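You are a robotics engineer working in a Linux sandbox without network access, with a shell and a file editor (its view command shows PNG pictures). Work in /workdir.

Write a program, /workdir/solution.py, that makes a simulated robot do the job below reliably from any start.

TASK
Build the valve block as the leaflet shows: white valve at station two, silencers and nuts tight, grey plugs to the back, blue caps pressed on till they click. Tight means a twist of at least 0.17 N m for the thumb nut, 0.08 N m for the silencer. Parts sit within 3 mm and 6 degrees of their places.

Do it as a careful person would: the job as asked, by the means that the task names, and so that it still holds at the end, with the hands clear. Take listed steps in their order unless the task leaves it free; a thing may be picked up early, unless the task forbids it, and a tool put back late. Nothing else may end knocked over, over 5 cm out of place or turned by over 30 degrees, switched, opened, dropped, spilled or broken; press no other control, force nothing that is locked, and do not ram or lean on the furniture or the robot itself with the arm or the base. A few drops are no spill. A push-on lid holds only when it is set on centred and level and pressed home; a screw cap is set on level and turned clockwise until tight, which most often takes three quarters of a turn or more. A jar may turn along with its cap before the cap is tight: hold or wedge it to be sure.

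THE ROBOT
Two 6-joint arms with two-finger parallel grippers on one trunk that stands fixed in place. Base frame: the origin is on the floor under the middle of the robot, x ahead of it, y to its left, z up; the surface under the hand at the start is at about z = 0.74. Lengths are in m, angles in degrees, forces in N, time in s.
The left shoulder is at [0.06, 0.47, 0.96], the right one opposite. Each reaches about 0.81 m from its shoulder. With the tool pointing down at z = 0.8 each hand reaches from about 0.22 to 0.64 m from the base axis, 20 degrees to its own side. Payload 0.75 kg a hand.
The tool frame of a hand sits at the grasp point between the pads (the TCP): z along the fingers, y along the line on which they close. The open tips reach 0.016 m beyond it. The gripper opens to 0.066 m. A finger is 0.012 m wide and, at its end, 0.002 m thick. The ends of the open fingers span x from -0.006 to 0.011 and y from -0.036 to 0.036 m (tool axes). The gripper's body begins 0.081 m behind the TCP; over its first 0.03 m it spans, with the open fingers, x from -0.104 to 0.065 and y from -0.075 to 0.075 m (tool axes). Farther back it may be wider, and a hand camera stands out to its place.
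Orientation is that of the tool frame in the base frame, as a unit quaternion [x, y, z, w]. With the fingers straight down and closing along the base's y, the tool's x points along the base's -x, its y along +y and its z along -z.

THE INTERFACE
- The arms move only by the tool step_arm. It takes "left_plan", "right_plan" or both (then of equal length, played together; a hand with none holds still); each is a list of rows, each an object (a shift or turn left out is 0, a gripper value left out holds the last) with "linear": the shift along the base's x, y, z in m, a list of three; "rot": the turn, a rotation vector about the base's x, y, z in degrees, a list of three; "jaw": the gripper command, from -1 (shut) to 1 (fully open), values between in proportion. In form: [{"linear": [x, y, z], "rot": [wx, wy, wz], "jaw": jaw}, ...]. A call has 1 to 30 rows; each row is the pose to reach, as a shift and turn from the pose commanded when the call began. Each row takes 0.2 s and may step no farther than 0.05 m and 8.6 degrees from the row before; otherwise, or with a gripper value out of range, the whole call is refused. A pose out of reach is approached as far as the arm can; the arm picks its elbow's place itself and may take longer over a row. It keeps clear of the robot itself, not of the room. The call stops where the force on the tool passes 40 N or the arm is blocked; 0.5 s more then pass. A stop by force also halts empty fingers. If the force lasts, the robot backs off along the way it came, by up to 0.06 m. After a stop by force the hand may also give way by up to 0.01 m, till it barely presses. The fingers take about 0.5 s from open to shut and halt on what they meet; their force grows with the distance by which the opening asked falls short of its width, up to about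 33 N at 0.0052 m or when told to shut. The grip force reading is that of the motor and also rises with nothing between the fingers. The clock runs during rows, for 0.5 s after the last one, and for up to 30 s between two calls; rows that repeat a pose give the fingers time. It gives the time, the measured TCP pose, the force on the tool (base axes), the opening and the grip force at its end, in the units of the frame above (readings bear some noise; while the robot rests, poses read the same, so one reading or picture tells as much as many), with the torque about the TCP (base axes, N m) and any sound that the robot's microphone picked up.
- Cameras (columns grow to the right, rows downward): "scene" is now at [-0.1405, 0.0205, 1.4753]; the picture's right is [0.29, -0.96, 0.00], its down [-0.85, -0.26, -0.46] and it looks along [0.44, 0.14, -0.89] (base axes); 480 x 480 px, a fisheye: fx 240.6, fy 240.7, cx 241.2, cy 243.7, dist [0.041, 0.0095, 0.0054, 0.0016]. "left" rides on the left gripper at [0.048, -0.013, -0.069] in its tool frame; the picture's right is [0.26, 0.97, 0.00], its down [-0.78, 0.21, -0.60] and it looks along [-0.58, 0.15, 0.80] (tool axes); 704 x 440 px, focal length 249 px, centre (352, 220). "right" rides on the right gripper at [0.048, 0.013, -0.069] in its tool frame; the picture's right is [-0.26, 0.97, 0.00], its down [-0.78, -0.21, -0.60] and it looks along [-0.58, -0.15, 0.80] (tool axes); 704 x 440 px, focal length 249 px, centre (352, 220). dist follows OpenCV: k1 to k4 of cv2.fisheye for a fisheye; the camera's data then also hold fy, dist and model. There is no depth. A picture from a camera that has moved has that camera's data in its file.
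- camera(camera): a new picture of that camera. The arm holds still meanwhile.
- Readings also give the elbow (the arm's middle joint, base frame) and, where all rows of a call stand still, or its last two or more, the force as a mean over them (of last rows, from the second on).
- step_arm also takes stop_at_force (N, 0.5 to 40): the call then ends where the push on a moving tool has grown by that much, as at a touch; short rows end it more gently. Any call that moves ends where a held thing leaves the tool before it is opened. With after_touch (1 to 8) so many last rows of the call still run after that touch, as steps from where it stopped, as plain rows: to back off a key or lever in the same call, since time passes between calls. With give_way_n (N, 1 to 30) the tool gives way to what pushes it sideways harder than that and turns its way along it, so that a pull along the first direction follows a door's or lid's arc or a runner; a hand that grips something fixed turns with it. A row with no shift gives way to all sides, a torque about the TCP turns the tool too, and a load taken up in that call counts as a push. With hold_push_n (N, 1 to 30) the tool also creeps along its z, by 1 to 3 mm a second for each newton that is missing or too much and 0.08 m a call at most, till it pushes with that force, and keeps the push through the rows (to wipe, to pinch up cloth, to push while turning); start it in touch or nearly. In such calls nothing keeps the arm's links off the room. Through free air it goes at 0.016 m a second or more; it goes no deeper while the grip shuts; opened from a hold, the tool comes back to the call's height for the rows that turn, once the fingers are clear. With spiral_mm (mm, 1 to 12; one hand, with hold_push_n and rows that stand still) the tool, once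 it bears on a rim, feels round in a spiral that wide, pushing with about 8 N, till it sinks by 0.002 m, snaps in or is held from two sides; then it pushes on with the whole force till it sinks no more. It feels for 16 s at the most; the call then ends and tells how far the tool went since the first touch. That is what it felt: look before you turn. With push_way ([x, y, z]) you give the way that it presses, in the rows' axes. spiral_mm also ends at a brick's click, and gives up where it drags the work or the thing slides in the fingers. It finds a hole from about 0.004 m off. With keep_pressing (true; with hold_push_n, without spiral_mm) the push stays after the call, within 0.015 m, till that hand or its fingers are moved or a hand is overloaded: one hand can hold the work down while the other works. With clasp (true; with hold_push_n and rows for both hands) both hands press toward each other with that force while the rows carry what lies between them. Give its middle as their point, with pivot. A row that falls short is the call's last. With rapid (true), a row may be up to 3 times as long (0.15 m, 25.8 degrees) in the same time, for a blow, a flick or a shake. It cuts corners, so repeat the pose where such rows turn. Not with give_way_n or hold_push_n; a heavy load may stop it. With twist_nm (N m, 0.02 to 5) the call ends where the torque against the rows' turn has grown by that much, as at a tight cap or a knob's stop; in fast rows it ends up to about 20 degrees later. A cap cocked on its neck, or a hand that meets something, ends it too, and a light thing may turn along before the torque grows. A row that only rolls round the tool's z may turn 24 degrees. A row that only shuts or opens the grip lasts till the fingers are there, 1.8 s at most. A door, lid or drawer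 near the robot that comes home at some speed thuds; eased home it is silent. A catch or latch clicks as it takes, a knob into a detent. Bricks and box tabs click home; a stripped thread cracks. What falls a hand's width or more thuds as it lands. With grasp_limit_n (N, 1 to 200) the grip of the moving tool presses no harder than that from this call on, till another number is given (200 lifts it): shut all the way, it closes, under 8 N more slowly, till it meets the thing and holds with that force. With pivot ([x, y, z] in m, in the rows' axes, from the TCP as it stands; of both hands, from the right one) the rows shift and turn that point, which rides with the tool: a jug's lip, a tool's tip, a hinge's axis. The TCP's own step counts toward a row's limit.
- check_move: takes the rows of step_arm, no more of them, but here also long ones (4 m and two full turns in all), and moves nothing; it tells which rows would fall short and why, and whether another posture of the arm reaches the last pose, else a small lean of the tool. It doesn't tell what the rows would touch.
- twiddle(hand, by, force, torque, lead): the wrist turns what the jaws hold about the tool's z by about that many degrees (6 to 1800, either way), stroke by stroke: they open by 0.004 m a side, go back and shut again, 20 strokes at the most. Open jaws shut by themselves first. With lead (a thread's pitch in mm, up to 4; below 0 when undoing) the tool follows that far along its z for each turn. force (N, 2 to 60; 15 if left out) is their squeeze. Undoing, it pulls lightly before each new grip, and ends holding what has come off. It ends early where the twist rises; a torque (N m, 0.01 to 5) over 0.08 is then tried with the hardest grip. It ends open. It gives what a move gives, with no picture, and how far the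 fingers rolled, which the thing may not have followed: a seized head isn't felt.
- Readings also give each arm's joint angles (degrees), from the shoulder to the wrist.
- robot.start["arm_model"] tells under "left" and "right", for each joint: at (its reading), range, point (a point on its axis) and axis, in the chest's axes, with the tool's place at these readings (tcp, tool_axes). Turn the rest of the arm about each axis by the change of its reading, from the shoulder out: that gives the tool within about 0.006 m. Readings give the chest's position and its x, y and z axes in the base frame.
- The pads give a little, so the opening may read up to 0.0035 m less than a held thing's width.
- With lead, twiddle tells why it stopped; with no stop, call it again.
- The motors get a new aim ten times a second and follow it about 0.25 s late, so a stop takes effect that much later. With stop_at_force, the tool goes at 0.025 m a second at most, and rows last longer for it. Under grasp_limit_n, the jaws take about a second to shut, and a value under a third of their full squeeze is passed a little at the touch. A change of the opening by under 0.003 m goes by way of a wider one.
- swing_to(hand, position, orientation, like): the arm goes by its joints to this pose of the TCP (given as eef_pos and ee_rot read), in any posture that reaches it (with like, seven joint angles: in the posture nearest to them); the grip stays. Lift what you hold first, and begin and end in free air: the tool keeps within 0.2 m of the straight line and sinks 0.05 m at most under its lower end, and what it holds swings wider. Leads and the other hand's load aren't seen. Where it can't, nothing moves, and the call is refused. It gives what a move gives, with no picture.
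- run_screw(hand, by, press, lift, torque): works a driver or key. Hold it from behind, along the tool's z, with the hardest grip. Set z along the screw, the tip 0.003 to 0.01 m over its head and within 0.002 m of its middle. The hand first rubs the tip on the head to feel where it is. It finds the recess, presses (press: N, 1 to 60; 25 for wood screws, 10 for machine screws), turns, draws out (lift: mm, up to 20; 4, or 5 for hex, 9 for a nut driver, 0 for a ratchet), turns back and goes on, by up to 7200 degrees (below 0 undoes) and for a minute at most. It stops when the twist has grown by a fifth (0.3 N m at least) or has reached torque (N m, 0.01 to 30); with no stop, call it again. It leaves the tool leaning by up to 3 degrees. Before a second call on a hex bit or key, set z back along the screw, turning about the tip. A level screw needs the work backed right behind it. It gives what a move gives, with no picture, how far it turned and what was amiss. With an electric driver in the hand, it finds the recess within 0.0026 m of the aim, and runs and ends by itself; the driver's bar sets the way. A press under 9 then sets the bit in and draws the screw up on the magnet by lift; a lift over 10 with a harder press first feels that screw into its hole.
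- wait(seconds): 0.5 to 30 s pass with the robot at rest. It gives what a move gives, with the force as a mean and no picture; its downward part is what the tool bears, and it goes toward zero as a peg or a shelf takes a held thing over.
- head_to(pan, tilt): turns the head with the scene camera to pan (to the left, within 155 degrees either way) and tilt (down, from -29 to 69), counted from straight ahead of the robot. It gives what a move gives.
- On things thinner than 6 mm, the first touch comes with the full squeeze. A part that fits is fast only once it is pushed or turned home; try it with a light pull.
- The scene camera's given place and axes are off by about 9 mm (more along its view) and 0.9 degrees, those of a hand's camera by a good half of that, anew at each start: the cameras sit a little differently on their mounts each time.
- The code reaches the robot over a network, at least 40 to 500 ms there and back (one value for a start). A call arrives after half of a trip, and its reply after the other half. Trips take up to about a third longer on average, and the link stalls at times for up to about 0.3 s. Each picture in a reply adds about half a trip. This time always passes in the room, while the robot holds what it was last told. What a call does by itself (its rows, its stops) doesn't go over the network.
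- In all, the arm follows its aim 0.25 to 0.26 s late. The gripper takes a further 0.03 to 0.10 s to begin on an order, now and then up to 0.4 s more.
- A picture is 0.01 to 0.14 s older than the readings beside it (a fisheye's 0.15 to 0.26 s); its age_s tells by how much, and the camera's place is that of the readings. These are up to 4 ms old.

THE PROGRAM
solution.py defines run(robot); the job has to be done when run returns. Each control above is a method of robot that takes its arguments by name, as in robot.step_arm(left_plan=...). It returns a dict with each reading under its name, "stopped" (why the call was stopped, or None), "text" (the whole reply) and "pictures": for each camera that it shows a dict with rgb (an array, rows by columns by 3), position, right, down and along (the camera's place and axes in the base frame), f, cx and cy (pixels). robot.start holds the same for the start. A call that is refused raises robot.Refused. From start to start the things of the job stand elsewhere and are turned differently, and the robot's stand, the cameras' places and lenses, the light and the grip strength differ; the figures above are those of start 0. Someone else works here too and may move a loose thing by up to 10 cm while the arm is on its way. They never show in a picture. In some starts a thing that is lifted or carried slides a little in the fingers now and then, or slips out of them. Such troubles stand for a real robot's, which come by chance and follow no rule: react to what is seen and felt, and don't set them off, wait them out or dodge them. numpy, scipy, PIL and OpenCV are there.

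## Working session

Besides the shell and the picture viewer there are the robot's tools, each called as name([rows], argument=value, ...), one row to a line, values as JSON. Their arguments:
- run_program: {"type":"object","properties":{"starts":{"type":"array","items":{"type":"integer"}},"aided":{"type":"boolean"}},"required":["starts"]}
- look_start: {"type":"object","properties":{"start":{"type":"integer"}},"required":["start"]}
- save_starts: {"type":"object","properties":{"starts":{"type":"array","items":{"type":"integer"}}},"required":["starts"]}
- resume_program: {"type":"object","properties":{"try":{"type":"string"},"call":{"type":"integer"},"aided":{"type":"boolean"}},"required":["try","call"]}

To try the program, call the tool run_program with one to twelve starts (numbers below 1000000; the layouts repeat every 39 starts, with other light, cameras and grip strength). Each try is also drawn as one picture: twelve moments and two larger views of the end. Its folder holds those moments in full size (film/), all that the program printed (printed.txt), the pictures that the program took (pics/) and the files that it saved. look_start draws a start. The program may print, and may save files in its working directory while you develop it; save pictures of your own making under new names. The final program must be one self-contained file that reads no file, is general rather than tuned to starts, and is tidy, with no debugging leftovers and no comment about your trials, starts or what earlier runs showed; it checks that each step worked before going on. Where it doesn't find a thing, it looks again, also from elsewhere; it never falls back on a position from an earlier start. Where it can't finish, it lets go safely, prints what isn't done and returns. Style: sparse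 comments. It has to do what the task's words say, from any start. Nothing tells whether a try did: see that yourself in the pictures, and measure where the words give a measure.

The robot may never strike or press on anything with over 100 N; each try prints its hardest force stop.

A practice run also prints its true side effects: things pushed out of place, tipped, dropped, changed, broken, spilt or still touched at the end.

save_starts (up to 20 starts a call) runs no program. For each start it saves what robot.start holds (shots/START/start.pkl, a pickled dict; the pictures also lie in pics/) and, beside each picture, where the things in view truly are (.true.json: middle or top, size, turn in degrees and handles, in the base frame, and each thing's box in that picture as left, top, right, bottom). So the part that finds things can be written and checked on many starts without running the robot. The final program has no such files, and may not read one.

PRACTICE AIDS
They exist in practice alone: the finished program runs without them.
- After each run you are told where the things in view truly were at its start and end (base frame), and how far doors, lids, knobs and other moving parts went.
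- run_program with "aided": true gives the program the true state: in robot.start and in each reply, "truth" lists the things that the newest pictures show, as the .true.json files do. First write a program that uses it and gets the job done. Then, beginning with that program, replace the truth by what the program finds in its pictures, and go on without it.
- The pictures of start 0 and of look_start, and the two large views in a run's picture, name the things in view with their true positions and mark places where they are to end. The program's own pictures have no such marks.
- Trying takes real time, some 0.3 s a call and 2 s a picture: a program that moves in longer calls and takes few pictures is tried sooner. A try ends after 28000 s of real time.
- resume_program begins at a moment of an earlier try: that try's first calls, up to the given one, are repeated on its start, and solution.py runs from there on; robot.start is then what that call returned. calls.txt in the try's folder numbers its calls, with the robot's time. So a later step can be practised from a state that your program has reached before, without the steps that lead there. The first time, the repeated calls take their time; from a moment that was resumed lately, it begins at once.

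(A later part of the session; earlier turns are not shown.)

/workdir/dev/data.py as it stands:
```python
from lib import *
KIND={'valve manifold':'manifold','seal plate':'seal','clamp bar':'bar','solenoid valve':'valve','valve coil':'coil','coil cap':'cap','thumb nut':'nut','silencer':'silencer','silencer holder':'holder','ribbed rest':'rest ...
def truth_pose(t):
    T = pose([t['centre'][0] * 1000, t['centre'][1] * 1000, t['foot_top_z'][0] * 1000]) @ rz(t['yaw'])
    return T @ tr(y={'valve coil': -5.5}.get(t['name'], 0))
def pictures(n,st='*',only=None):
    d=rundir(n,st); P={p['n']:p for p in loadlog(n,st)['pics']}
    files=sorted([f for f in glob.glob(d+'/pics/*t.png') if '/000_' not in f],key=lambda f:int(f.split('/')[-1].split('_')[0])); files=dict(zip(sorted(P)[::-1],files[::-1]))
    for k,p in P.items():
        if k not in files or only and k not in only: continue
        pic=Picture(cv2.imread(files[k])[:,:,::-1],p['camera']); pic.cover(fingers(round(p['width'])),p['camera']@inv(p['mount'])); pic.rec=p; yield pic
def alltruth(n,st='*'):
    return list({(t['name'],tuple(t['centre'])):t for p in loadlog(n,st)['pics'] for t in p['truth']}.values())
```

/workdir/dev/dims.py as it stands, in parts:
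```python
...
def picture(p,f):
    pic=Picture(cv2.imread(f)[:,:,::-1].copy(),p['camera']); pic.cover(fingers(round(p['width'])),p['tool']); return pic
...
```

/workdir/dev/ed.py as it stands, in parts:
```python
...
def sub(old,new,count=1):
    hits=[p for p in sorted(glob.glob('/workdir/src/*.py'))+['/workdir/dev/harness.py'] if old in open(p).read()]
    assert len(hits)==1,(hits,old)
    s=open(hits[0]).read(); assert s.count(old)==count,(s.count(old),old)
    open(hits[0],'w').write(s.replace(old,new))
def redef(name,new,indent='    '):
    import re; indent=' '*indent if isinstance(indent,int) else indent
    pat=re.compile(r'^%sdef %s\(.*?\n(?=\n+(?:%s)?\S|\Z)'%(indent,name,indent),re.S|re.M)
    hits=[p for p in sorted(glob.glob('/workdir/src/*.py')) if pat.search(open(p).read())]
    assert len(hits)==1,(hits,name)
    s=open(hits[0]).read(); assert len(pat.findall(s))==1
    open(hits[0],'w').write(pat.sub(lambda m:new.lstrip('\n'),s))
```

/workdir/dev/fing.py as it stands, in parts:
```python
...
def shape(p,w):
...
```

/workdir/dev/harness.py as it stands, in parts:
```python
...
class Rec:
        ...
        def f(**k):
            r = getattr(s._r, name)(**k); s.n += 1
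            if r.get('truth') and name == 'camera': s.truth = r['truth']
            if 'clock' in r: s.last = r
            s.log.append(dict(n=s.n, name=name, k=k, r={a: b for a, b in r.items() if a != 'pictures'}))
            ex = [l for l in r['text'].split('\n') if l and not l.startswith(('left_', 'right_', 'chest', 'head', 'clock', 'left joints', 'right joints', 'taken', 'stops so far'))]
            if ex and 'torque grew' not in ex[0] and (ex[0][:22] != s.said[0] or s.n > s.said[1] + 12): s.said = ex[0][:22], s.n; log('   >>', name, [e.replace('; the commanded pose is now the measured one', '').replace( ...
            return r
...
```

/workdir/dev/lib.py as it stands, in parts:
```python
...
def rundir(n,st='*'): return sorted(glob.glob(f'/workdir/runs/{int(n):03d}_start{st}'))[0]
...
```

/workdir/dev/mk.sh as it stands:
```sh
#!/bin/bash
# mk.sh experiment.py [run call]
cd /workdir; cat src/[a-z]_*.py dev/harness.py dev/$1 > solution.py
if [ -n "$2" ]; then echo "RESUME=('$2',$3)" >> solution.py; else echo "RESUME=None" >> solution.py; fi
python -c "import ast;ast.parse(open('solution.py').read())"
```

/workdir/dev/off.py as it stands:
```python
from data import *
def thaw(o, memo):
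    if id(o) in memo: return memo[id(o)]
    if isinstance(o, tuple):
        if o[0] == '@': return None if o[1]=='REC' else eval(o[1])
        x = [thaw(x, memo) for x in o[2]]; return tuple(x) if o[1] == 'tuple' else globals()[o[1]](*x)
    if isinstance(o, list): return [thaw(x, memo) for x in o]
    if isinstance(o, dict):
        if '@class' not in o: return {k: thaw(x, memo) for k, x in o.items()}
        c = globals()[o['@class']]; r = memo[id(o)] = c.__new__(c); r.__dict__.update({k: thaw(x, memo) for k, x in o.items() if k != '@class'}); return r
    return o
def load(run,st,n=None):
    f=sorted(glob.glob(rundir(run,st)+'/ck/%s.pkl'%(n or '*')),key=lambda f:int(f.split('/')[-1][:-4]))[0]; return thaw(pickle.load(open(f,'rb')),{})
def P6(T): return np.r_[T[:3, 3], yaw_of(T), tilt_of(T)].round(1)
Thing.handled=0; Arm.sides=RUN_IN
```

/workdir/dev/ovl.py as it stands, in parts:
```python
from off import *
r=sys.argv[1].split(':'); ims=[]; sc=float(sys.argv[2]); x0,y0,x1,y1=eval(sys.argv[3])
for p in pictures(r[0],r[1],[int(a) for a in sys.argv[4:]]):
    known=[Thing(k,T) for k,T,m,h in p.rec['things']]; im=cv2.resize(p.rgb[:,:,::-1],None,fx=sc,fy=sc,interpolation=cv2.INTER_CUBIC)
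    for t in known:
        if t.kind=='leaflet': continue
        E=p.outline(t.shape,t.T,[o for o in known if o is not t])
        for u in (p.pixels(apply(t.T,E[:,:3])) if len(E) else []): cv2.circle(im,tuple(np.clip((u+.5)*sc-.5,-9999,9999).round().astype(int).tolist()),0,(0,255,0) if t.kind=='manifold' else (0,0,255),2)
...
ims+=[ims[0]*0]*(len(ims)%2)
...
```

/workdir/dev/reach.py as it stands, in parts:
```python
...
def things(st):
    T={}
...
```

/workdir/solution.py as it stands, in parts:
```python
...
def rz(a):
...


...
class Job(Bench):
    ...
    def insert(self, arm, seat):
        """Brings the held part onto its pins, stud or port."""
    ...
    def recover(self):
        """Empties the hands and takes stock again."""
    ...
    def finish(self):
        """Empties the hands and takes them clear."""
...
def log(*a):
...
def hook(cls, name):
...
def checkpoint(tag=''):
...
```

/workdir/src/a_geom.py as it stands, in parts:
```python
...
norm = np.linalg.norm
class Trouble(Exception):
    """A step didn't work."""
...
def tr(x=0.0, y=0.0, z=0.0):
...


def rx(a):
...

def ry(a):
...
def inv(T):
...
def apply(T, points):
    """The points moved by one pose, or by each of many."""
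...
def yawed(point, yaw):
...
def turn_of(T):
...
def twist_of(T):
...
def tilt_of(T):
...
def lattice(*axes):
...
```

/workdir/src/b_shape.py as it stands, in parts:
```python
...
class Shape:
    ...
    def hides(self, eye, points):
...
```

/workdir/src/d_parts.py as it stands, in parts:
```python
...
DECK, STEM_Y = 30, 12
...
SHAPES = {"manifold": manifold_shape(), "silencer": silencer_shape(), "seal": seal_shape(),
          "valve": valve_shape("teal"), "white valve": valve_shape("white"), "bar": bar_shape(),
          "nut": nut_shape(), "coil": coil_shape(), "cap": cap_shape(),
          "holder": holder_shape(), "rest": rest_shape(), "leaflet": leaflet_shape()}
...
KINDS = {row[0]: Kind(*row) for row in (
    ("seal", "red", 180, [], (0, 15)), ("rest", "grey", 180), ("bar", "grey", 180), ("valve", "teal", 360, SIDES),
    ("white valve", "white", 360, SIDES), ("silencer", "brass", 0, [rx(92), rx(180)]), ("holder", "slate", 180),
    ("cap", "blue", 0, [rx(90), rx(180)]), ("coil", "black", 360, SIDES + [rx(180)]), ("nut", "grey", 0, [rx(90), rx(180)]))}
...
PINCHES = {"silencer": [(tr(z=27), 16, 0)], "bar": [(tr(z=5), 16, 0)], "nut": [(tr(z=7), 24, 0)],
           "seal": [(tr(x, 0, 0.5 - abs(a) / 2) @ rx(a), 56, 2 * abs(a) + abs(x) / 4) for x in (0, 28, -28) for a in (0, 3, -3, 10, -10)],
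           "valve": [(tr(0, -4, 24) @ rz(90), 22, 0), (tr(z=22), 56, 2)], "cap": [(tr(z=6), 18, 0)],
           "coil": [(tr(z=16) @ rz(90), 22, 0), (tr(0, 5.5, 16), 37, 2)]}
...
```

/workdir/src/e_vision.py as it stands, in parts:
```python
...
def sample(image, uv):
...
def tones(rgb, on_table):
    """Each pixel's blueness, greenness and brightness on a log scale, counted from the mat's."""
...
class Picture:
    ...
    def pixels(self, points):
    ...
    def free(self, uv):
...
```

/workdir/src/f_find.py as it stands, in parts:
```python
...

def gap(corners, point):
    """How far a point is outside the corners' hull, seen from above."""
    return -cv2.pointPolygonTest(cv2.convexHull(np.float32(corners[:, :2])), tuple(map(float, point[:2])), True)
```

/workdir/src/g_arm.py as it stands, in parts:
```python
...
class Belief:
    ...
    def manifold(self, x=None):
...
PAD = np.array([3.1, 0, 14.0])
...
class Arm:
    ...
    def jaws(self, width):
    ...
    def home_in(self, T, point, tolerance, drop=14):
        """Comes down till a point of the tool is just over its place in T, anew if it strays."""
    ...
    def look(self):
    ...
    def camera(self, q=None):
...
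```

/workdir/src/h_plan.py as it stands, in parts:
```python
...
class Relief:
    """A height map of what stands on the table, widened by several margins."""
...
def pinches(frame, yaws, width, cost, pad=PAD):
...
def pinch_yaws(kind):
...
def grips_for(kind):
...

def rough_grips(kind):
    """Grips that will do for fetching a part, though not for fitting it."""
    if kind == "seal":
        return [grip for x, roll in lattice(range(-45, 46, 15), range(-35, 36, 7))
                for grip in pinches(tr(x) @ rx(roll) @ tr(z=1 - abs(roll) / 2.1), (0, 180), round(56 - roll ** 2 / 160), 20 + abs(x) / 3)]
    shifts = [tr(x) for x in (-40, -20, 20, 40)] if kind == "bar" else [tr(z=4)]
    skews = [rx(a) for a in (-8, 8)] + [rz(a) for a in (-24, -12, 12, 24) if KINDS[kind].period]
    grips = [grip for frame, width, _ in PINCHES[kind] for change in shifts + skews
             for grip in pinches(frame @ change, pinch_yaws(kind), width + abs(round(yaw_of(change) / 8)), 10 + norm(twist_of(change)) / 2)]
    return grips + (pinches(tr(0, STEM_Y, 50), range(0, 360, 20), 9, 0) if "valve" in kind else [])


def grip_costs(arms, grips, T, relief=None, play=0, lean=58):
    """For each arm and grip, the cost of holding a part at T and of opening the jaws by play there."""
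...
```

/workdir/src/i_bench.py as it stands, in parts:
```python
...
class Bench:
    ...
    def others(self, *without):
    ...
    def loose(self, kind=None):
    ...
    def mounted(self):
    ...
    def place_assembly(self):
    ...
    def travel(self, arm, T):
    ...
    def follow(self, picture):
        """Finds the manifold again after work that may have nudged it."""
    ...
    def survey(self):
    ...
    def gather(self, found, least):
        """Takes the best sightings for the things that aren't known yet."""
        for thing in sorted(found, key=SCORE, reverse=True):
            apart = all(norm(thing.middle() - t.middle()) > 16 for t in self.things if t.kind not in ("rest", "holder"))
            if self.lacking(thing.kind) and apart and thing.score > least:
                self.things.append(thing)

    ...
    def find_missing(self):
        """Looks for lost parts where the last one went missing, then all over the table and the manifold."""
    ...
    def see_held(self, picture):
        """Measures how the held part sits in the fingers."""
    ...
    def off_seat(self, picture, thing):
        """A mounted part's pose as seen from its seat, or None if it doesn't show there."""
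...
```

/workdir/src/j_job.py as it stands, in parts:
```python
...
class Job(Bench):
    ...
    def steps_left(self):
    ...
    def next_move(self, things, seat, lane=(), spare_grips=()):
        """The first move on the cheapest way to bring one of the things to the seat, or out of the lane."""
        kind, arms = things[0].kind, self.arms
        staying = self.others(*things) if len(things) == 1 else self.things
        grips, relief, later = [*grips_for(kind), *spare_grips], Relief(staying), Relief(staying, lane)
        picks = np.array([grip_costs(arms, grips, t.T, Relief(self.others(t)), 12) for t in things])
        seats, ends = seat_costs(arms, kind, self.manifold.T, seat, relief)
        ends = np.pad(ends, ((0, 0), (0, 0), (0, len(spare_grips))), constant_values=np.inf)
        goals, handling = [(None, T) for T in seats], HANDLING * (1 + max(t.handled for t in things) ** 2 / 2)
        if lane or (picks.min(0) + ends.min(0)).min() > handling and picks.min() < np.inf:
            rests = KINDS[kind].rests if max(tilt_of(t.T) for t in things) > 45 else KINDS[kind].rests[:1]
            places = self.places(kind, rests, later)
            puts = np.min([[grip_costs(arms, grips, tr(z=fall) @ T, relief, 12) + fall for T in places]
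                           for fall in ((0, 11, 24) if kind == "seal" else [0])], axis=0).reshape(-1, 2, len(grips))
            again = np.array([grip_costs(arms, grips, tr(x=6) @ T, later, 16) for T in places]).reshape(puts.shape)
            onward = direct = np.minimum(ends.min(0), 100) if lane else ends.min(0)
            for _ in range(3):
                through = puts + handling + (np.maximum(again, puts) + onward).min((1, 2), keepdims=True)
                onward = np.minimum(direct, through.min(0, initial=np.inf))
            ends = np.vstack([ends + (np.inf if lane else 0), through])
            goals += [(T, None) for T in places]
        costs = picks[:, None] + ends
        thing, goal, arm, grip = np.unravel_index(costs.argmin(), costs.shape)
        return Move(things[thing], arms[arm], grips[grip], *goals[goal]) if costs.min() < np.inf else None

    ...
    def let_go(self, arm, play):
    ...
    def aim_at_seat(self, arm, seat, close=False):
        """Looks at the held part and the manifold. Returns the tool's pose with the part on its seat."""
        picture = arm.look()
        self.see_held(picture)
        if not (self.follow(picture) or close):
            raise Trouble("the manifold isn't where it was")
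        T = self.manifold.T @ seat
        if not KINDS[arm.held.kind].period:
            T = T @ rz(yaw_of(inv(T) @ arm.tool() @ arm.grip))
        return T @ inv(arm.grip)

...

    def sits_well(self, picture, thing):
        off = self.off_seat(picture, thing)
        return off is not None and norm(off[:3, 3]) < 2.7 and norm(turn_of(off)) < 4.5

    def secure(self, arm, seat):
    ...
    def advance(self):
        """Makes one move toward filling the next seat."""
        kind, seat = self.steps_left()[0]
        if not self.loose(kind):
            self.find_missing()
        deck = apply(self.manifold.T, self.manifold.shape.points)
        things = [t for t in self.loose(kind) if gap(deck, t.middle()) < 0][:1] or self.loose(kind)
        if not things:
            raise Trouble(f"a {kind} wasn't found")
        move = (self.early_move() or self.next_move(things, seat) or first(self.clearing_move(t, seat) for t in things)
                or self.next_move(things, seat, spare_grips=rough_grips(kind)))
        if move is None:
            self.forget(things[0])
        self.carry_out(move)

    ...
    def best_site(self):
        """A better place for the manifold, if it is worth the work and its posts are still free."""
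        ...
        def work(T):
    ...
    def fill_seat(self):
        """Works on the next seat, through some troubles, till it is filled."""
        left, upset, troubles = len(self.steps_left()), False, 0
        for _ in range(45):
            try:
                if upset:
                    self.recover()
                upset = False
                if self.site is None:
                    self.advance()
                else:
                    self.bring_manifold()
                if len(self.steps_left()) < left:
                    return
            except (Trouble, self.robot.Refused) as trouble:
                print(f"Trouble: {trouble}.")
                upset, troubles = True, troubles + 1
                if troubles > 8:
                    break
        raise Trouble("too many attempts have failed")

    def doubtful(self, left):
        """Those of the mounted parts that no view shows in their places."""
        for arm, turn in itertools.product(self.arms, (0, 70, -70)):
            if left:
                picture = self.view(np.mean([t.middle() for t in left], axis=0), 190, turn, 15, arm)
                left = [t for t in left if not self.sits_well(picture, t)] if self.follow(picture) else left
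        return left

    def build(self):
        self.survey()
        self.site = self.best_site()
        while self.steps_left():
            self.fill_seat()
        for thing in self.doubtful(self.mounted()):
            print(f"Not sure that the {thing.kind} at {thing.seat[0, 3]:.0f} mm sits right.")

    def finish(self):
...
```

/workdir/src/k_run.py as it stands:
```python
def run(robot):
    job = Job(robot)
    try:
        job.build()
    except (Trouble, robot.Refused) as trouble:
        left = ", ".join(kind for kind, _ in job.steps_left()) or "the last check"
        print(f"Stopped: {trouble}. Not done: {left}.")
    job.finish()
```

View /tmp/a.png

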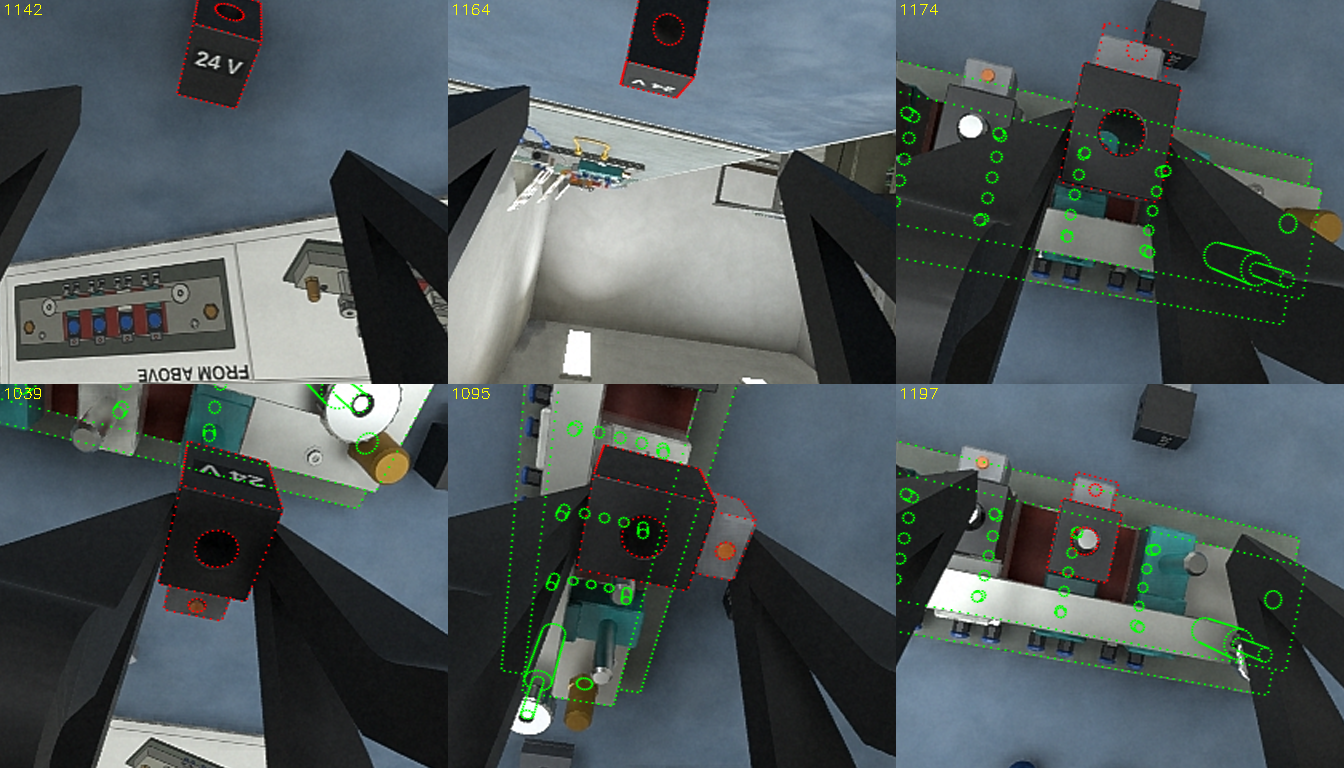

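```bash
cd /workdir/dev && cat > t2.py <<'EOF'
from off import *
for run,st in eval(sys.argv[1]):
    ns=[]; k=None
    for l in open(rundir(run,st)+'/out.txt'):
        if ' MOVE ' in l: k=l.split()[2]; fresh=True
        if k=='coil' and '  at ' in l and fresh: ns.append(int(l.split()[0][1:])); fresh=False
    out=[]
    for p in pictures(run,st,ns or [-1]):
        T=p.camera@[f for f in p.rec['fits'] if f[0]=='coil'][-1][2]; sh=SHAPES['coil']
        P=lattice(range(-3,4),range(16,23),[26]); uv=p.pixels(apply(T,P)); vis=p.free(uv)&~sh.hides(apply(inv(T),p.camera[:3,3]),P)
        g=lattice(range(8,704,16),range(8,440,16)); b=sample(tones(p.rgb,g[p.free(g)]),uv)[:,0]
        raw=sample(p.image,uv); 
        out.append('%d: vis %.1f b %.2f raw %.2f'%(p.rec['n'],vis.mean(),b.min(),(raw[:,0]/raw[:,2]).max()))
    print(run,st,*out,sep=' | ')
EOF
timeout 550 python t2.py "[('048',s) for s in (132,135,140,152,155,145,141)]+[('045',s) for s in (117,118,119,120,121,122,123,124,126,127,128,129)]"
```

```text
048 | 132 | 1039: vis 1.0 b -1.46 raw 1.76 | 1095: vis 0.3 b -1.69 raw 1.97 | 1174: vis 1.0 b -0.26 raw 0.98 | 1266: vis 1.0 b -1.04 raw 1.48
048 | 135 | 956: vis 1.0 b -1.51 raw 1.81 | 986: vis 1.0 b -1.68 raw 1.96 | 1017: vis 1.0 b -1.68 raw 1.96 | 1050: vis 0.9 b -1.87 raw 2.13
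048 | 140 | 1012: vis 1.0 b -1.67 raw 2.09 | 1077: vis 1.0 b -1.38 raw 1.82 | 1134: vis 0.6 b -1.27 raw 1.64
048 | 152 | 865: vis 1.0 b -1.42 raw 1.89 | 926: vis 1.0 b -1.44 raw 1.89 | 1010: vis 1.0 b -1.45 raw 1.90 | 1069: vis 1.0 b -1.41 raw 1.86
048 | 155 | 1067: vis 1.0 b -1.57 raw 1.92 | 1154: vis 0.9 b -1.33 raw 1.72 | 1215: vis 1.0 b -1.39 raw 1.77 | 1275: vis 1.0 b -1.33 raw 1.70
048 | 145 | 932: vis 1.0 b -1.43 raw 1.73 | 966: vis 1.0 b -1.79 raw 2.05 | 1065: vis 1.0 b -1.52 raw 1.81 | 1156: vis 1.0 b -1.17 raw 1.55
048 | 141 | 852: vis 1.0 b -1.48 raw 1.79 | 885: vis 1.0 b -1.34 raw 1.71 | 941: vis 1.0 b -1.47 raw 1.83 | 1008: vis 1.0 b -1.50 raw 1.84
045 | 117 | 923: vis 1.0 b -1.26 raw 1.63 | 955: vis 1.0 b -2.01 raw 2.30 | 987: vis 1.0 b -1.35 raw 1.70 | 1017: vis 0.9 b -1.85 raw 2.15
045 | 118 | 864: vis 1.0 b -1.42 raw 1.81 | 895: vis 1.0 b -1.90 raw 2.28 | 934: vis 1.0 b -1.30 raw 1.72 | 995: vis 1.0 b -1.36 raw 1.77
045 | 119 | 757: vis 1.0 b -1.38 raw 1.83 | 798: vis 1.0 b -1.17 raw 1.65 | 831: vis 1.0 b -1.41 raw 1.83 | 868: vis 0.9 b -1.27 raw 1.79
045 | 120 | 863: vis 1.0 b -1.85 raw 2.27 | 928: vis 1.0 b -1.24 raw 1.71 | 959: vis 0.6 b -1.32 raw 1.77 | 1014: vis 1.0 b -1.22 raw 1.69
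045 | 121 | 853: vis 1.0 b -1.38 raw 1.85 | 889: vis 1.0 b -1.39 raw 1.83 | 950: vis 1.0 b -1.49 raw 1.90 | 1013: vis 1.0 b -1.60 raw 2.00
045 | 122 | 840: vis 1.0 b -1.32 raw 1.76 | 872: vis 0.9 b -1.18 raw 1.64 | 957: vis 1.0 b -1.75 raw 2.14 | 1020: vis 1.0 b -1.35 raw 1.77
045 | 123 | 902: vis 1.0 b -1.47 raw 1.93 | 933: vis 1.0 b -1.70 raw 2.16 | 966: vis 1.0 b -1.56 raw 2.02 | 997: vis 1.0 b -1.39 raw 1.87
045 | 124 | 1041: vis 1.0 b -1.34 raw 1.71 | 1108: vis 1.0 b -1.33 raw 1.69 | 1165: vis 1.0 b -1.36 raw 1.72 | 1228: vis 1.0 b -1.95 raw 2.28
045 | 126 | 847: vis 1.0 b -1.44 raw 1.75 | 877: vis 1.0 b -1.43 raw 1.76 | 910: vis 1.0 b -1.73 raw 2.01 | 942: vis 1.0 b -1.35 raw 1.69
045 | 127 | 828: vis 1.0 b -1.90 raw 2.39 | 857: vis 1.0 b -1.35 raw 1.85 | 960: vis 1.0 b -1.94 raw 2.29 | 990: vis 1.0 b -1.54 raw 1.89
045 | 128 | 816: vis 1.0 b -1.42 raw 1.75 | 848: vis 1.0 b -1.74 raw 2.03 | 884: vis 1.0 b -1.46 raw 1.80 | 917: vis 1.0 b -1.20 raw 1.60
045 | 129 | 891: vis 1.0 b -1.35 raw 1.73 | 923: vis 1.0 b -1.75 raw 2.10 | 962: vis 1.0 b -1.54 raw 1.90 | 998: vis 1.0 b -1.44 raw 1.82
```

```bash
cd /workdir/dev && ls ../runs/048_start140/ck | tr '\n' ' '; cat > t3.py <<'EOF'
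from off import *
j=load('048',140,1152); kind,seat=j.steps_left()[0]; t=j.loose(kind)[0]; print(P6(t.T),[ (o.kind,P6(o.T)) for o in j.things if o.kind=='leaflet'])
for gs in (grips_for(kind),rough_grips(kind)):
    print('free',grip_costs(j.arms,gs,t.T).min(1),'relief',grip_costs(j.arms,gs,t.T,Relief(j.others(t)),12).min(1),'noleaf',grip_costs(j.arms,gs,t.T,Relief([o for o in j.others(t) if o.kind!='leaflet']),12).min(1))
EOF
timeout 200 python t3.py; python ovl.py 048:140 0.9 0,0,704,440 1156 1160
```

```text
1031.pkl 1045.pkl 1094.pkl 1152.pkl 328.pkl 366.pkl 42.pkl 502.pkl 532.pkl 569.pkl 603.pkl 638.pkl 651.pkl 741.pkl 78.pkl 784.pkl 909.pkl 998.pkl [673.6   6.8 749.4 180.   90.1] [('leaflet', array([851.7, -88.1, 740. , -91.5,   0. ]))]
free [inf inf] relief [inf inf] noleaf [inf inf]
free [inf inf] relief [inf inf] noleaf [inf inf]
```

View /tmp/a.png

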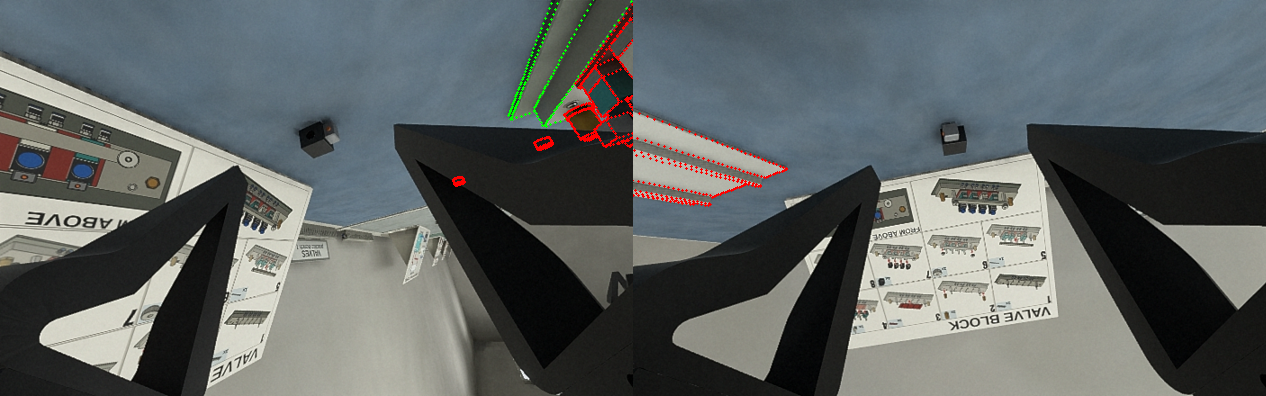

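```bash
cd /workdir/dev && cat > t4.py <<'EOF'
import glob,re,numpy as np
rows=[]
for f in sorted(glob.glob('../runs/04[1-8]_start*/out.txt')):
    s=open(f).read()
    if 'CK end' not in s: continue
    for l in s.split('CK end')[1].split('\n'):
        if 'SITS coil' in l and 'None' not in l:
            a,b=[np.array(x.split(),float) for x in re.findall(r'\[([^\]]*)\]',l)]
            rows.append((a[3],b[3],a[4]))
            if abs(b[3])>2.5 or abs(a[3])>2.5: print(f[8:-8],l[:100])
r=np.array(rows); r=r[abs(r[:,1])<90]; print(len(r),np.std(r[:,0]-r[:,1]),np.std(r[:,1]))
EOF
python t4.py; cat ed.py
```

```text
041_start29 #1287   SITS coil 0.63 [-0.2  0.2 -0.2  2.6  0.1] truth [-60.   12.7  64.    1.    0. ]
041_start33 #1182   SITS coil 0.61 [ 0.3 -0.1 -0.1 -3.2  0.3] truth [60.1 12.6 64.  -3.   0. ]
043_start22 #1039   SITS coil 0.63 [-0.3  0.4 -0.1  7.9  0.2] truth [60.3 12.4 64.   0.   0. ]
043_start56 #1390   SITS coil 0.56 [-0.1 -0.2  0.3 -0.5  0.4] truth [-20.2  11.5  64.   -3.    0. ]
048_start132 #1458   SITS coil 0.85 [-0.3  0.3 -0.1  5.1  0.1] truth [-60.7  11.5  64.    6.    0. ]
048_start132 #1458   SITS coil 0.61 [ 0.4 -0.1  0.  -1.5  0.4] truth [ 19.7  22.8  64.  180.  180. ]
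048_start132 #1460   SITS coil 0.7 [0.2 0.2 0.1 4.1 0.2] truth [-60.7  11.5  64.    6.    0. ]
125 1.1339417974481758 1.033394406797327
import glob
def sub(old,new,count=1):
    hits=[p for p in sorted(glob.glob('/workdir/src/*.py'))+['/workdir/dev/harness.py'] if old in open(p).read()]
    assert len(hits)==1,(hits,old)
    s=open(hits[0]).read(); assert s.count(old)==count,(s.count(old),old)
    open(hits[0],'w').write(s.replace(old,new))
def redef(name,new,indent='    '):
    import re; indent=' '*indent if isinstance(indent,int) else indent
    pat=re.compile(r'^%sdef %s\(.*?\n(?=\n+(?:%s)?\S|\Z)'%(indent,name,indent),re.S|re.M)
    hits=[p for p in sorted(glob.glob('/workdir/src/*.py')) if pat.search(open(p).read())]
    assert len(hits)==1,(hits,name)
    s=open(hits[0]).read(); assert len(pat.findall(s))==1
    open(hits[0],'w').write(pat.sub(lambda m:new.lstrip('\n'),s))
```

```bash
cd /workdir/dev && grep -n -B2 -A3 'class Trouble' ../src/*.py && cat > e.py <<'EOF'
from ed import *
sub('''for t in self.things if t.kind not in ("rest", "holder"))''','''for t in self.things if t.kind in PINCHES)''')
redef('rough_grips','''
def rough_grips(kind):
    """Grips that will do for fetching a part, though not for fitting it."""
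    if kind == "seal":
        return [grip for x, roll in lattice(range(-45, 46, 15), range(-35, 36, 7))
                for grip in pinches(tr(x) @ rx(roll) @ tr(z=1 - abs(roll) / 2.1), (0, 180), round(56 - roll ** 2 / 160), 20 + abs(x) / 3)]
    shifts = [tr(x) for x in (-40, -20, 20, 40)] if kind == "bar" else [tr(z=4)]
    skews = [rx(-8), rx(8)] + [turn(a) for turn in (rx, rz) for a in (-24, -14, 14, 24) if KINDS[kind].period]
    endwise = [(tr(z=14) @ rx(90), 28, 0)] * (kind == "coil")
    grips = [grip for frame, width, _ in PINCHES[kind] + endwise for change in shifts + skews
             for grip in pinches(frame @ change, pinch_yaws(kind), width + norm(turn_of(change)) // 9, 10 + norm(twist_of(change)) / 2)]
    return grips + (pinches(tr(0, STEM_Y, 50), range(0, 360, 20), 9, 0) if "valve" in kind else [])
''',0)
sub('''def gap(corners, point):''','''def lacks_lamp(picture, coil):
    """Whether a coil's plug is in sight without the orange lamp that marks its top."""
    points = lattice(range(-3, 4), range(16, 23), [26])
    uv = picture.pixels(apply(coil.T, points))
    in_sight = picture.free(uv) & ~coil.shape.hides(apply(inv(coil.T), picture.camera[:3, 3]), points)
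    red, _, blue = sample(picture.image, uv).T
    return in_sight.mean() > 0.55 and (red / blue).max() < 1.2


def gap(corners, point):''')
sub('''        self.see_held(picture)
        if not (self.follow(picture) or close):''','''        self.see_held(picture)
        if arm.held.kind == "coil" and not close and lacks_lamp(picture, arm.held):
            arm.grip = arm.grip @ tr(z=27.8) @ ry(180)
            raise Trouble("the coil is upside down")
        if not (self.follow(picture) or close):''')
sub('''    def sits_well(self, picture, thing):
        off = self.off_seat(picture, thing)
        return off is not None and norm(off[:3, 3]) < 2.7 and norm(turn_of(off)) < 4.5
''','''    def sits_well(self, picture, thing, skew=4.5):
        off = self.off_seat(picture, thing)
        return off is not None and norm(off[:3, 3]) < 2.7 and norm(turn_of(off)) < skew

    def fell_into_place(self, thing, seat):
        """Takes a dropped part as mounted if it is seen to sit on the seat."""
        found = thing.T
        if norm((found - self.manifold.T @ seat)[:3, 3]) < 4:
            thing.seat = seat
            self.place_assembly()
            if self.doubtful([thing]):
                thing.seat, thing.T = None, found
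        return thing.seat is not None
''')
sub('''        if not self.loose(kind):
            self.find_missing()
''','''        for _ in range(3):
            if not self.loose(kind):
                self.find_missing()
''')
sub('''            raise Trouble(f"a {kind} wasn't found")
''','''            raise Impasse(f"a {kind} wasn't found")
        if kind == "seal" and self.fell_into_place(things[0], seat):
            return
''')
sub('''        raise Trouble("too many attempts have failed")''','''        raise Impasse("too many attempts have failed")''')
sub('''    except (Trouble, robot.Refused) as trouble:
        left''','''    except (Impasse, Trouble, robot.Refused) as trouble:
        left''')
sub('''    def doubtful(self, left):''','''    def doubtful(self, left, skew=4.5):''')
sub('''if not self.sits_well(picture, t)] if''','''if not self.sits_well(picture, t, skew)] if''')
sub('''    def build(self):
        self.survey()
        self.site = self.best_site()
        while self.steps_left():
            self.fill_seat()
        for thing in self.doubtful(self.mounted()):
            print(f"Not sure that the {thing.kind} at {thing.seat[0, 3]:.0f} mm sits right.")
''','''    def straighten(self, coil):
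        """Squares a coil that has turned on its stem by shutting the fingers on its sides."""
        frame, width, _ = PINCHES["coil"][0]
        grips = pinches(tr(z=2) @ frame, (0, 180), width, 0)
        costs = grip_costs(self.arms, grips, coil.T, Relief(self.others(coil)), 8, 40)
        if costs.min() < np.inf:
            k, n = np.unravel_index(costs.argmin(), costs.shape)
            arm, grip = self.arms[k], grips[n]
            self.travel(arm, tr(z=50) @ coil.T @ grip.T)
            self.follow(arm.look())
            arm.jaws(width + 8)
            arm.home_in(tr(z=-2) @ coil.T @ grip.T, PAD, 1)
            arm.jaws(0)
            self.let_go(arm, 8)

    def inspect(self):
        for coil in self.doubtful([t for t in self.mounted() if t.kind == "coil"], 3.2):
            self.straighten(coil)
        for thing in self.doubtful(self.mounted()):
            print(f"Not sure that the {thing.kind} at {thing.seat[0, 3]:.0f} mm sits right.")

    def build(self):
        self.survey()
        self.site = self.best_site()
        while self.steps_left():
            self.fill_seat()
        self.inspect()
''')
EOF
python e.py; head -30 ../src/a_geom.py; grep -n 'CK' ../runs/048_start132/out.txt | tail -12 | cut -c1-40 | tr '\n' ' '
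```

```text
../src/a_geom.py-18-
../src/a_geom.py-19-
../src/a_geom.py:20:class Trouble(Exception):
../src/a_geom.py-21-    """A step didn't work."""
../src/a_geom.py-22-
../src/a_geom.py-23-
"""Builds the valve block with two arms. Lengths are in mm, angles in degrees."""
import collections
import contextlib
import functools
import itertools
import operator

import cv2
import numpy as np
from scipy.optimize import lsq_linear
from scipy.spatial import ConvexHull
from scipy.spatial.transform import Rotation

HANDS = ("left", "right")
TABLE = 740.0
UP = np.array([0.0, 0.0, 1.0])
norm = np.linalg.norm


class Trouble(Exception):
    """A step didn't work."""


# ---------------------------------------------------------------- poses

def pose(shift=(0, 0, 0), turn=(0, 0, 0)):
    T = np.eye(4)
    T[:3, :3] = cv2.Rodrigues(np.radians(np.asarray(turn, float)))[0]
    T[:3, 3] = shift
    return T
204:#1057 CK  2194 cpu 458 mb 404 209:#1071 CK drop 2222 cpu 461 mb 404 219:#1112 CK  2324 cpu 494 mb 404 224:#1127 CK drop 2362 cpu 509 mb 404 239:#1197 CK  2522 cpu 567 mb 404 247:#1236 CK drop 2612 cpu 583 mb 404 259:#1291 CK  2749 cpu 621 mb 404 269:#1324 CK  2807 cpu 625 mb 404 277:#1349 CK  2845 cpu 628 mb 404 283:#1362 CK drop 2867 cpu 628 mb 404 295:#1402 CK  2948 cpu 647 mb 404 307:#1456 CK end 3061 cpu 671 mb 404 
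```

```bash
cd /workdir/dev && cat > e.py <<'EOF'
from ed import *
sub('''    """A step didn't work."""
''','''    """A step didn't work."""


class Impasse(Exception):
    """The job can't go on."""
''')
EOF
python e.py; cat lib.py | head -8 | cut -c1-200; timeout 200 python t3.py; grep -h -E '^#(450|1152) CK' ../runs/048_start130/out.txt ../runs/048_start140/out.txt
cat > t5.py <<'EOF'
from off import *
import time
j=load('048',140,1152); kind,seat=j.steps_left()[0]; t=j.loose(kind)[0]; T=t.T
for a in (0,45,90,137):
    t.T=yawed(apply(T,t.shape.middle),a)@T; t0=time.time()
    m=j.next_move([t],seat,spare_grips=rough_grips(kind)); print(a,m and (m.arm.hand,m.grip.width,m.grip.cost,tilt_of(t.T@m.grip.T),P6(m.place)),time.time()-t0,__import__('resource').getrusage(0).ru_maxrss//1024,flush=True)
j=load('048',132,1456)
for c in [t for t in j.mounted() if t.kind=='coil']:
    f,w,_=PINCHES['coil'][0]; print(grip_costs(j.arms,pinches(tr(z=2)@f,(0,180),w,0),c.T,Relief(j.others(c)),8,40).min(1))
EOF
timeout 500 python t5.py
```

```text
import os,glob,pickle,json,sys
os.environ["OMP_NUM_THREADS"]=os.environ["OPENBLAS_NUM_THREADS"]="1"
exec(''.join(open(f).read() for f in sorted(glob.glob('/workdir/src/[a-z]_*.py'))))
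np.set_printoptions(linewidth=220,suppress=True,precision=2)
def rundir(n,st='*'): return sorted(glob.glob(f'/workdir/runs/{int(n):03d}_start{st}'))[0]
def loadlog(n,st='*'): return pickle.load(open(rundir(n,st)+'/log.pkl','rb'))
def jt(m):
    T,p,a=chain(m['hand'],m['q']); return np.cross(a,T[:3,3]-p)@m['force']/1000+a@m['torque']
[673.6   6.8 749.4 180.   90.1] [('leaflet', array([851.7, -88.1, 740. , -91.5,   0. ]))]
free [inf inf] relief [inf inf] noleaf [inf inf]
free [inf inf] relief [inf inf] noleaf [inf inf]
#450 CK drop 1043 cpu 185 mb 258
#1152 CK  2055 cpu 417 mb 406
0 None 0.29099106788635254 129
45 None 0.25477027893066406 130
90 None 0.2555069923400879 130
137 None 0.2503237724304199 130
[12.22 28.95]
[8.38  inf]
[12.37 13.68]
[12.36 12.38]
```

```bash
cd /workdir/dev && cat > t5.py <<'EOF'
from off import *
import time
j=load('048',140,1152); kind,seat=j.steps_left()[0]; t=j.loose(kind)[0]; T=t.T; R=rough_grips(kind); print(len(R),len(grips_for(kind)))
for dx in (-10,-25,-45):
    print(dx,[(int(min(999,grip_costs(j.arms,grips_for(kind),X).min())),int(min(999,grip_costs(j.arms,R,X,Relief(j.others(t)),12).min()))) for a in range(0,180,22) for X in [tr(dx)@yawed(apply(T,t.shape.middle),a)@T]])
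t.T=tr(-25)@T; t0=time.time()
m=j.next_move([t],seat,spare_grips=R); print(m and (m.arm.hand,m.grip.width,m.grip.cost,tilt_of(t.T@m.grip.T),P6(m.place)),time.time()-t0,__import__('resource').getrusage(0).ru_maxrss//1024,flush=True)
EOF
timeout 500 python t5.py
```

```text
3168 192
-10 [(999, 999), (999, 999), (999, 999), (999, 999), (999, 999), (999, 999), (999, 999), (999, 999), (999, 999)]
-25 [(999, 999), (999, 999), (999, 999), (999, 999), (999, 999), (999, 999), (999, 999), (999, 999), (999, 999)]
-45 [(999, 999), (999, 72), (999, 63), (999, 65), (999, 999), (999, 68), (43, 51), (999, 57), (999, 999)]
None 0.04902958869934082 129
```

```bash
cd /workdir/dev && sed -i 's/^t.T=tr(-25)@T/t.T=tr(-45)@yawed(apply(T,t.shape.middle),44)@T/; s/for dx in (-10,-25,-45)/for dx in ()/' t5.py && timeout 550 python t5.py
```

```text
3168 192
('right', np.float64(28.0), np.float64(14.0), np.float64(126.49530828398251), array([ 502., -317.,  753., -120.,   90.])) 82.80570220947266 413
```

```bash
cd /workdir/dev && cat > ex6.py <<'EOF'
def main(job):
    n = RESUME[1]
    if n == 1456: job.inspect()
    else:
        job.recover(); job.fill_seat()
        log('LEFT', len(job.steps_left()))
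    job.finish()
_run = run
def run(robot):
    global RESUME
    RESUME = min([(1043, '048_start130', 450), (2362, '048_start132', 1127), (3061, '048_start132', 1456)], key=lambda r: abs(r[0] - robot.start['clock']))[1:]
    _run(robot)
EOF
./mk.sh ex6.py && cd /tmp && timeout 100 python -c "
import sys; sys.path.insert(0,'/workdir')
import solution; print('ok')"; python -m pyflakes --version 2>&1 | head -1
```

```text
ok
python3.13: No module named pyflakes
```

resume_program(try="048_start130", call=450, aided=true)

```text
start 130: the program ran to its end; ended at 1111 s after 19 calls; force stops 0; side effects: none; picture: runs/049_start130/film.png
truly, at the start (base frame, m): valve manifold middle [0.51, 0.007, 0.785], turned -81.0 degrees; seal plate middle [0.563, -0.339, 0.757], turned -106.0 degrees; clamp bar middle [0.496, -0.319, 0.76], turned -106.0 degrees; solenoid valve middle [0.667, 0.257, 0.772], turned 110.0 degrees; valve coil middle [0.377, 0.161, 0.754], turned -170.0 degrees; solenoid valve middle [0.516, 0.219, 0.772], turned 120.0 degrees; valve coil middle [0.527, 0.42, 0.754], turned 59.0 degrees; solenoid valve middle [0.476, 0.355, 0.772], turned 132.0 degrees; valve coil middle [0.326, 0.012, 0.754], turned -163.0 degrees; solenoid valve middle [0.642, 0.389, 0.772], turned -137.0 degrees; valve coil middle [0.443, 0.285, 0.754], turned 34.0 degrees; coil cap middle [0.342, 0.271, 0.746], turned 142.0 degrees; coil cap middle [0.391, 0.241, 0.746], turned -145.0 degrees; coil cap middle [0.389, 0.047, 0.746], turned -1.0 degrees; coil cap middle [0.388, -0.078, 0.746], turned 29.0 degrees; thumb nut middle [0.294, -0.111, 0.747], turned -60.0 degrees
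truly, at the end (base frame, m): valve manifold middle [0.429, 0.009, 0.785], turned -85.0 degrees; seal plate middle [0.429, 0.009, 0.772], turned 95.0 degrees; clamp bar middle [0.496, -0.319, 0.76], turned -106.0 degrees; solenoid valve middle [0.667, 0.257, 0.772], turned 110.0 degrees; valve coil middle [0.319, 0.14, 0.754], turned -150.0 degrees; solenoid valve middle [0.516, 0.219, 0.772], turned 120.0 degrees; valve coil middle [0.527, 0.42, 0.754], turned 59.0 degrees; solenoid valve middle [0.476, 0.355, 0.772], turned 132.0 degrees; valve coil middle [0.326, 0.012, 0.754], turned -163.0 degrees; solenoid valve middle [0.642, 0.389, 0.772], turned -137.0 degrees; valve coil middle [0.443, 0.285, 0.754], turned 34.0 degrees; coil cap middle [0.357, -0.061, 0.746], turned 30.0 degrees; thumb nut middle [0.294, -0.111, 0.747], turned -60.0 degrees; silencer middle [0.424, 0.143, 0.782], turned -108.0 degrees; thumb nut middle [0.353, -0.129, 0.747], turned -86.0 degrees; silencer middle [0.449, -0.123, 0.782], turned 60.0 degrees
```

```bash
cat /workdir/runs/049_start130/out.txt | cut -c1-140
```

```text
#464   found seal 0.85 [431.   7. 770. -85.   0.]
#464 SITE [430.9   6.8 740.  -84.9   0. ]
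#464 CK  1081 cpu 18 mb 180
#466   SITS seal 0.88 [-0.   0.2 -0.3 -0.   0.4] truth [   0.    0.   30. -180.    0.]
#466 LEFT 15
```

```bash
cd /workdir/dev && cat > ex7.py <<'EOF'
@hook(Job, 'steps_left')
def _(go, s):
    return [(k, T) for k, T in go() if k == 'seal' or k in ('valve', 'white valve', 'coil', 'cap') and T[0, 3] < 0]
_lamp = lacks_lamp; LAMP = []
def lacks_lamp(p, c):
    r = _lamp(p, c); LAMP.append(r); log('LAMP lacks', r)
    return r or (len(LAMP) == 1 and FLIP)
def main(job):
    global FLIP
    FLIP = int(abs(job.arms[0].mount[0, 3]) * 1e6) % 2 == 0; log('FLIP', FLIP)
    job.survey(); job.site = job.best_site()
    while len(job.steps_left()) > 3 * FLIP: job.fill_seat()
    if not FLIP:
        for coil, a in zip([t for t in job.mounted() if t.kind == 'coil'], (-9, 7)):
            seat = coil.seat; coil.seat = seat @ rz(a); job.place_assembly(); job.straighten(coil); coil.seat = seat; job.place_assembly()
        checkpoint('end'); job.inspect()
    job.finish()
EOF
./mk.sh ex7.py && cd /tmp && timeout 100 python -c "
import sys; sys.path.insert(0,'/workdir')
import solution; print('ok')"; cd /workdir/runs; for f in 04[58]_start*/out.txt; do echo -n "${f:9:3}:$(grep -m1 -E 'MOVE silencer.*seat' $f | cut -d' ' -f1) "; done
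```

```text
ok
117:#191 118:#191 119:#64 120:#229 121:#193 122:#62 123:#295 124:#205 126:#165 127:#66 128:#209 129:#198 130:#189 132:#174 135:#230 138:#595 140:#242 141:#163 145:#174 146:#330 148:#65 150:#197 152:#98 155:#210 
```

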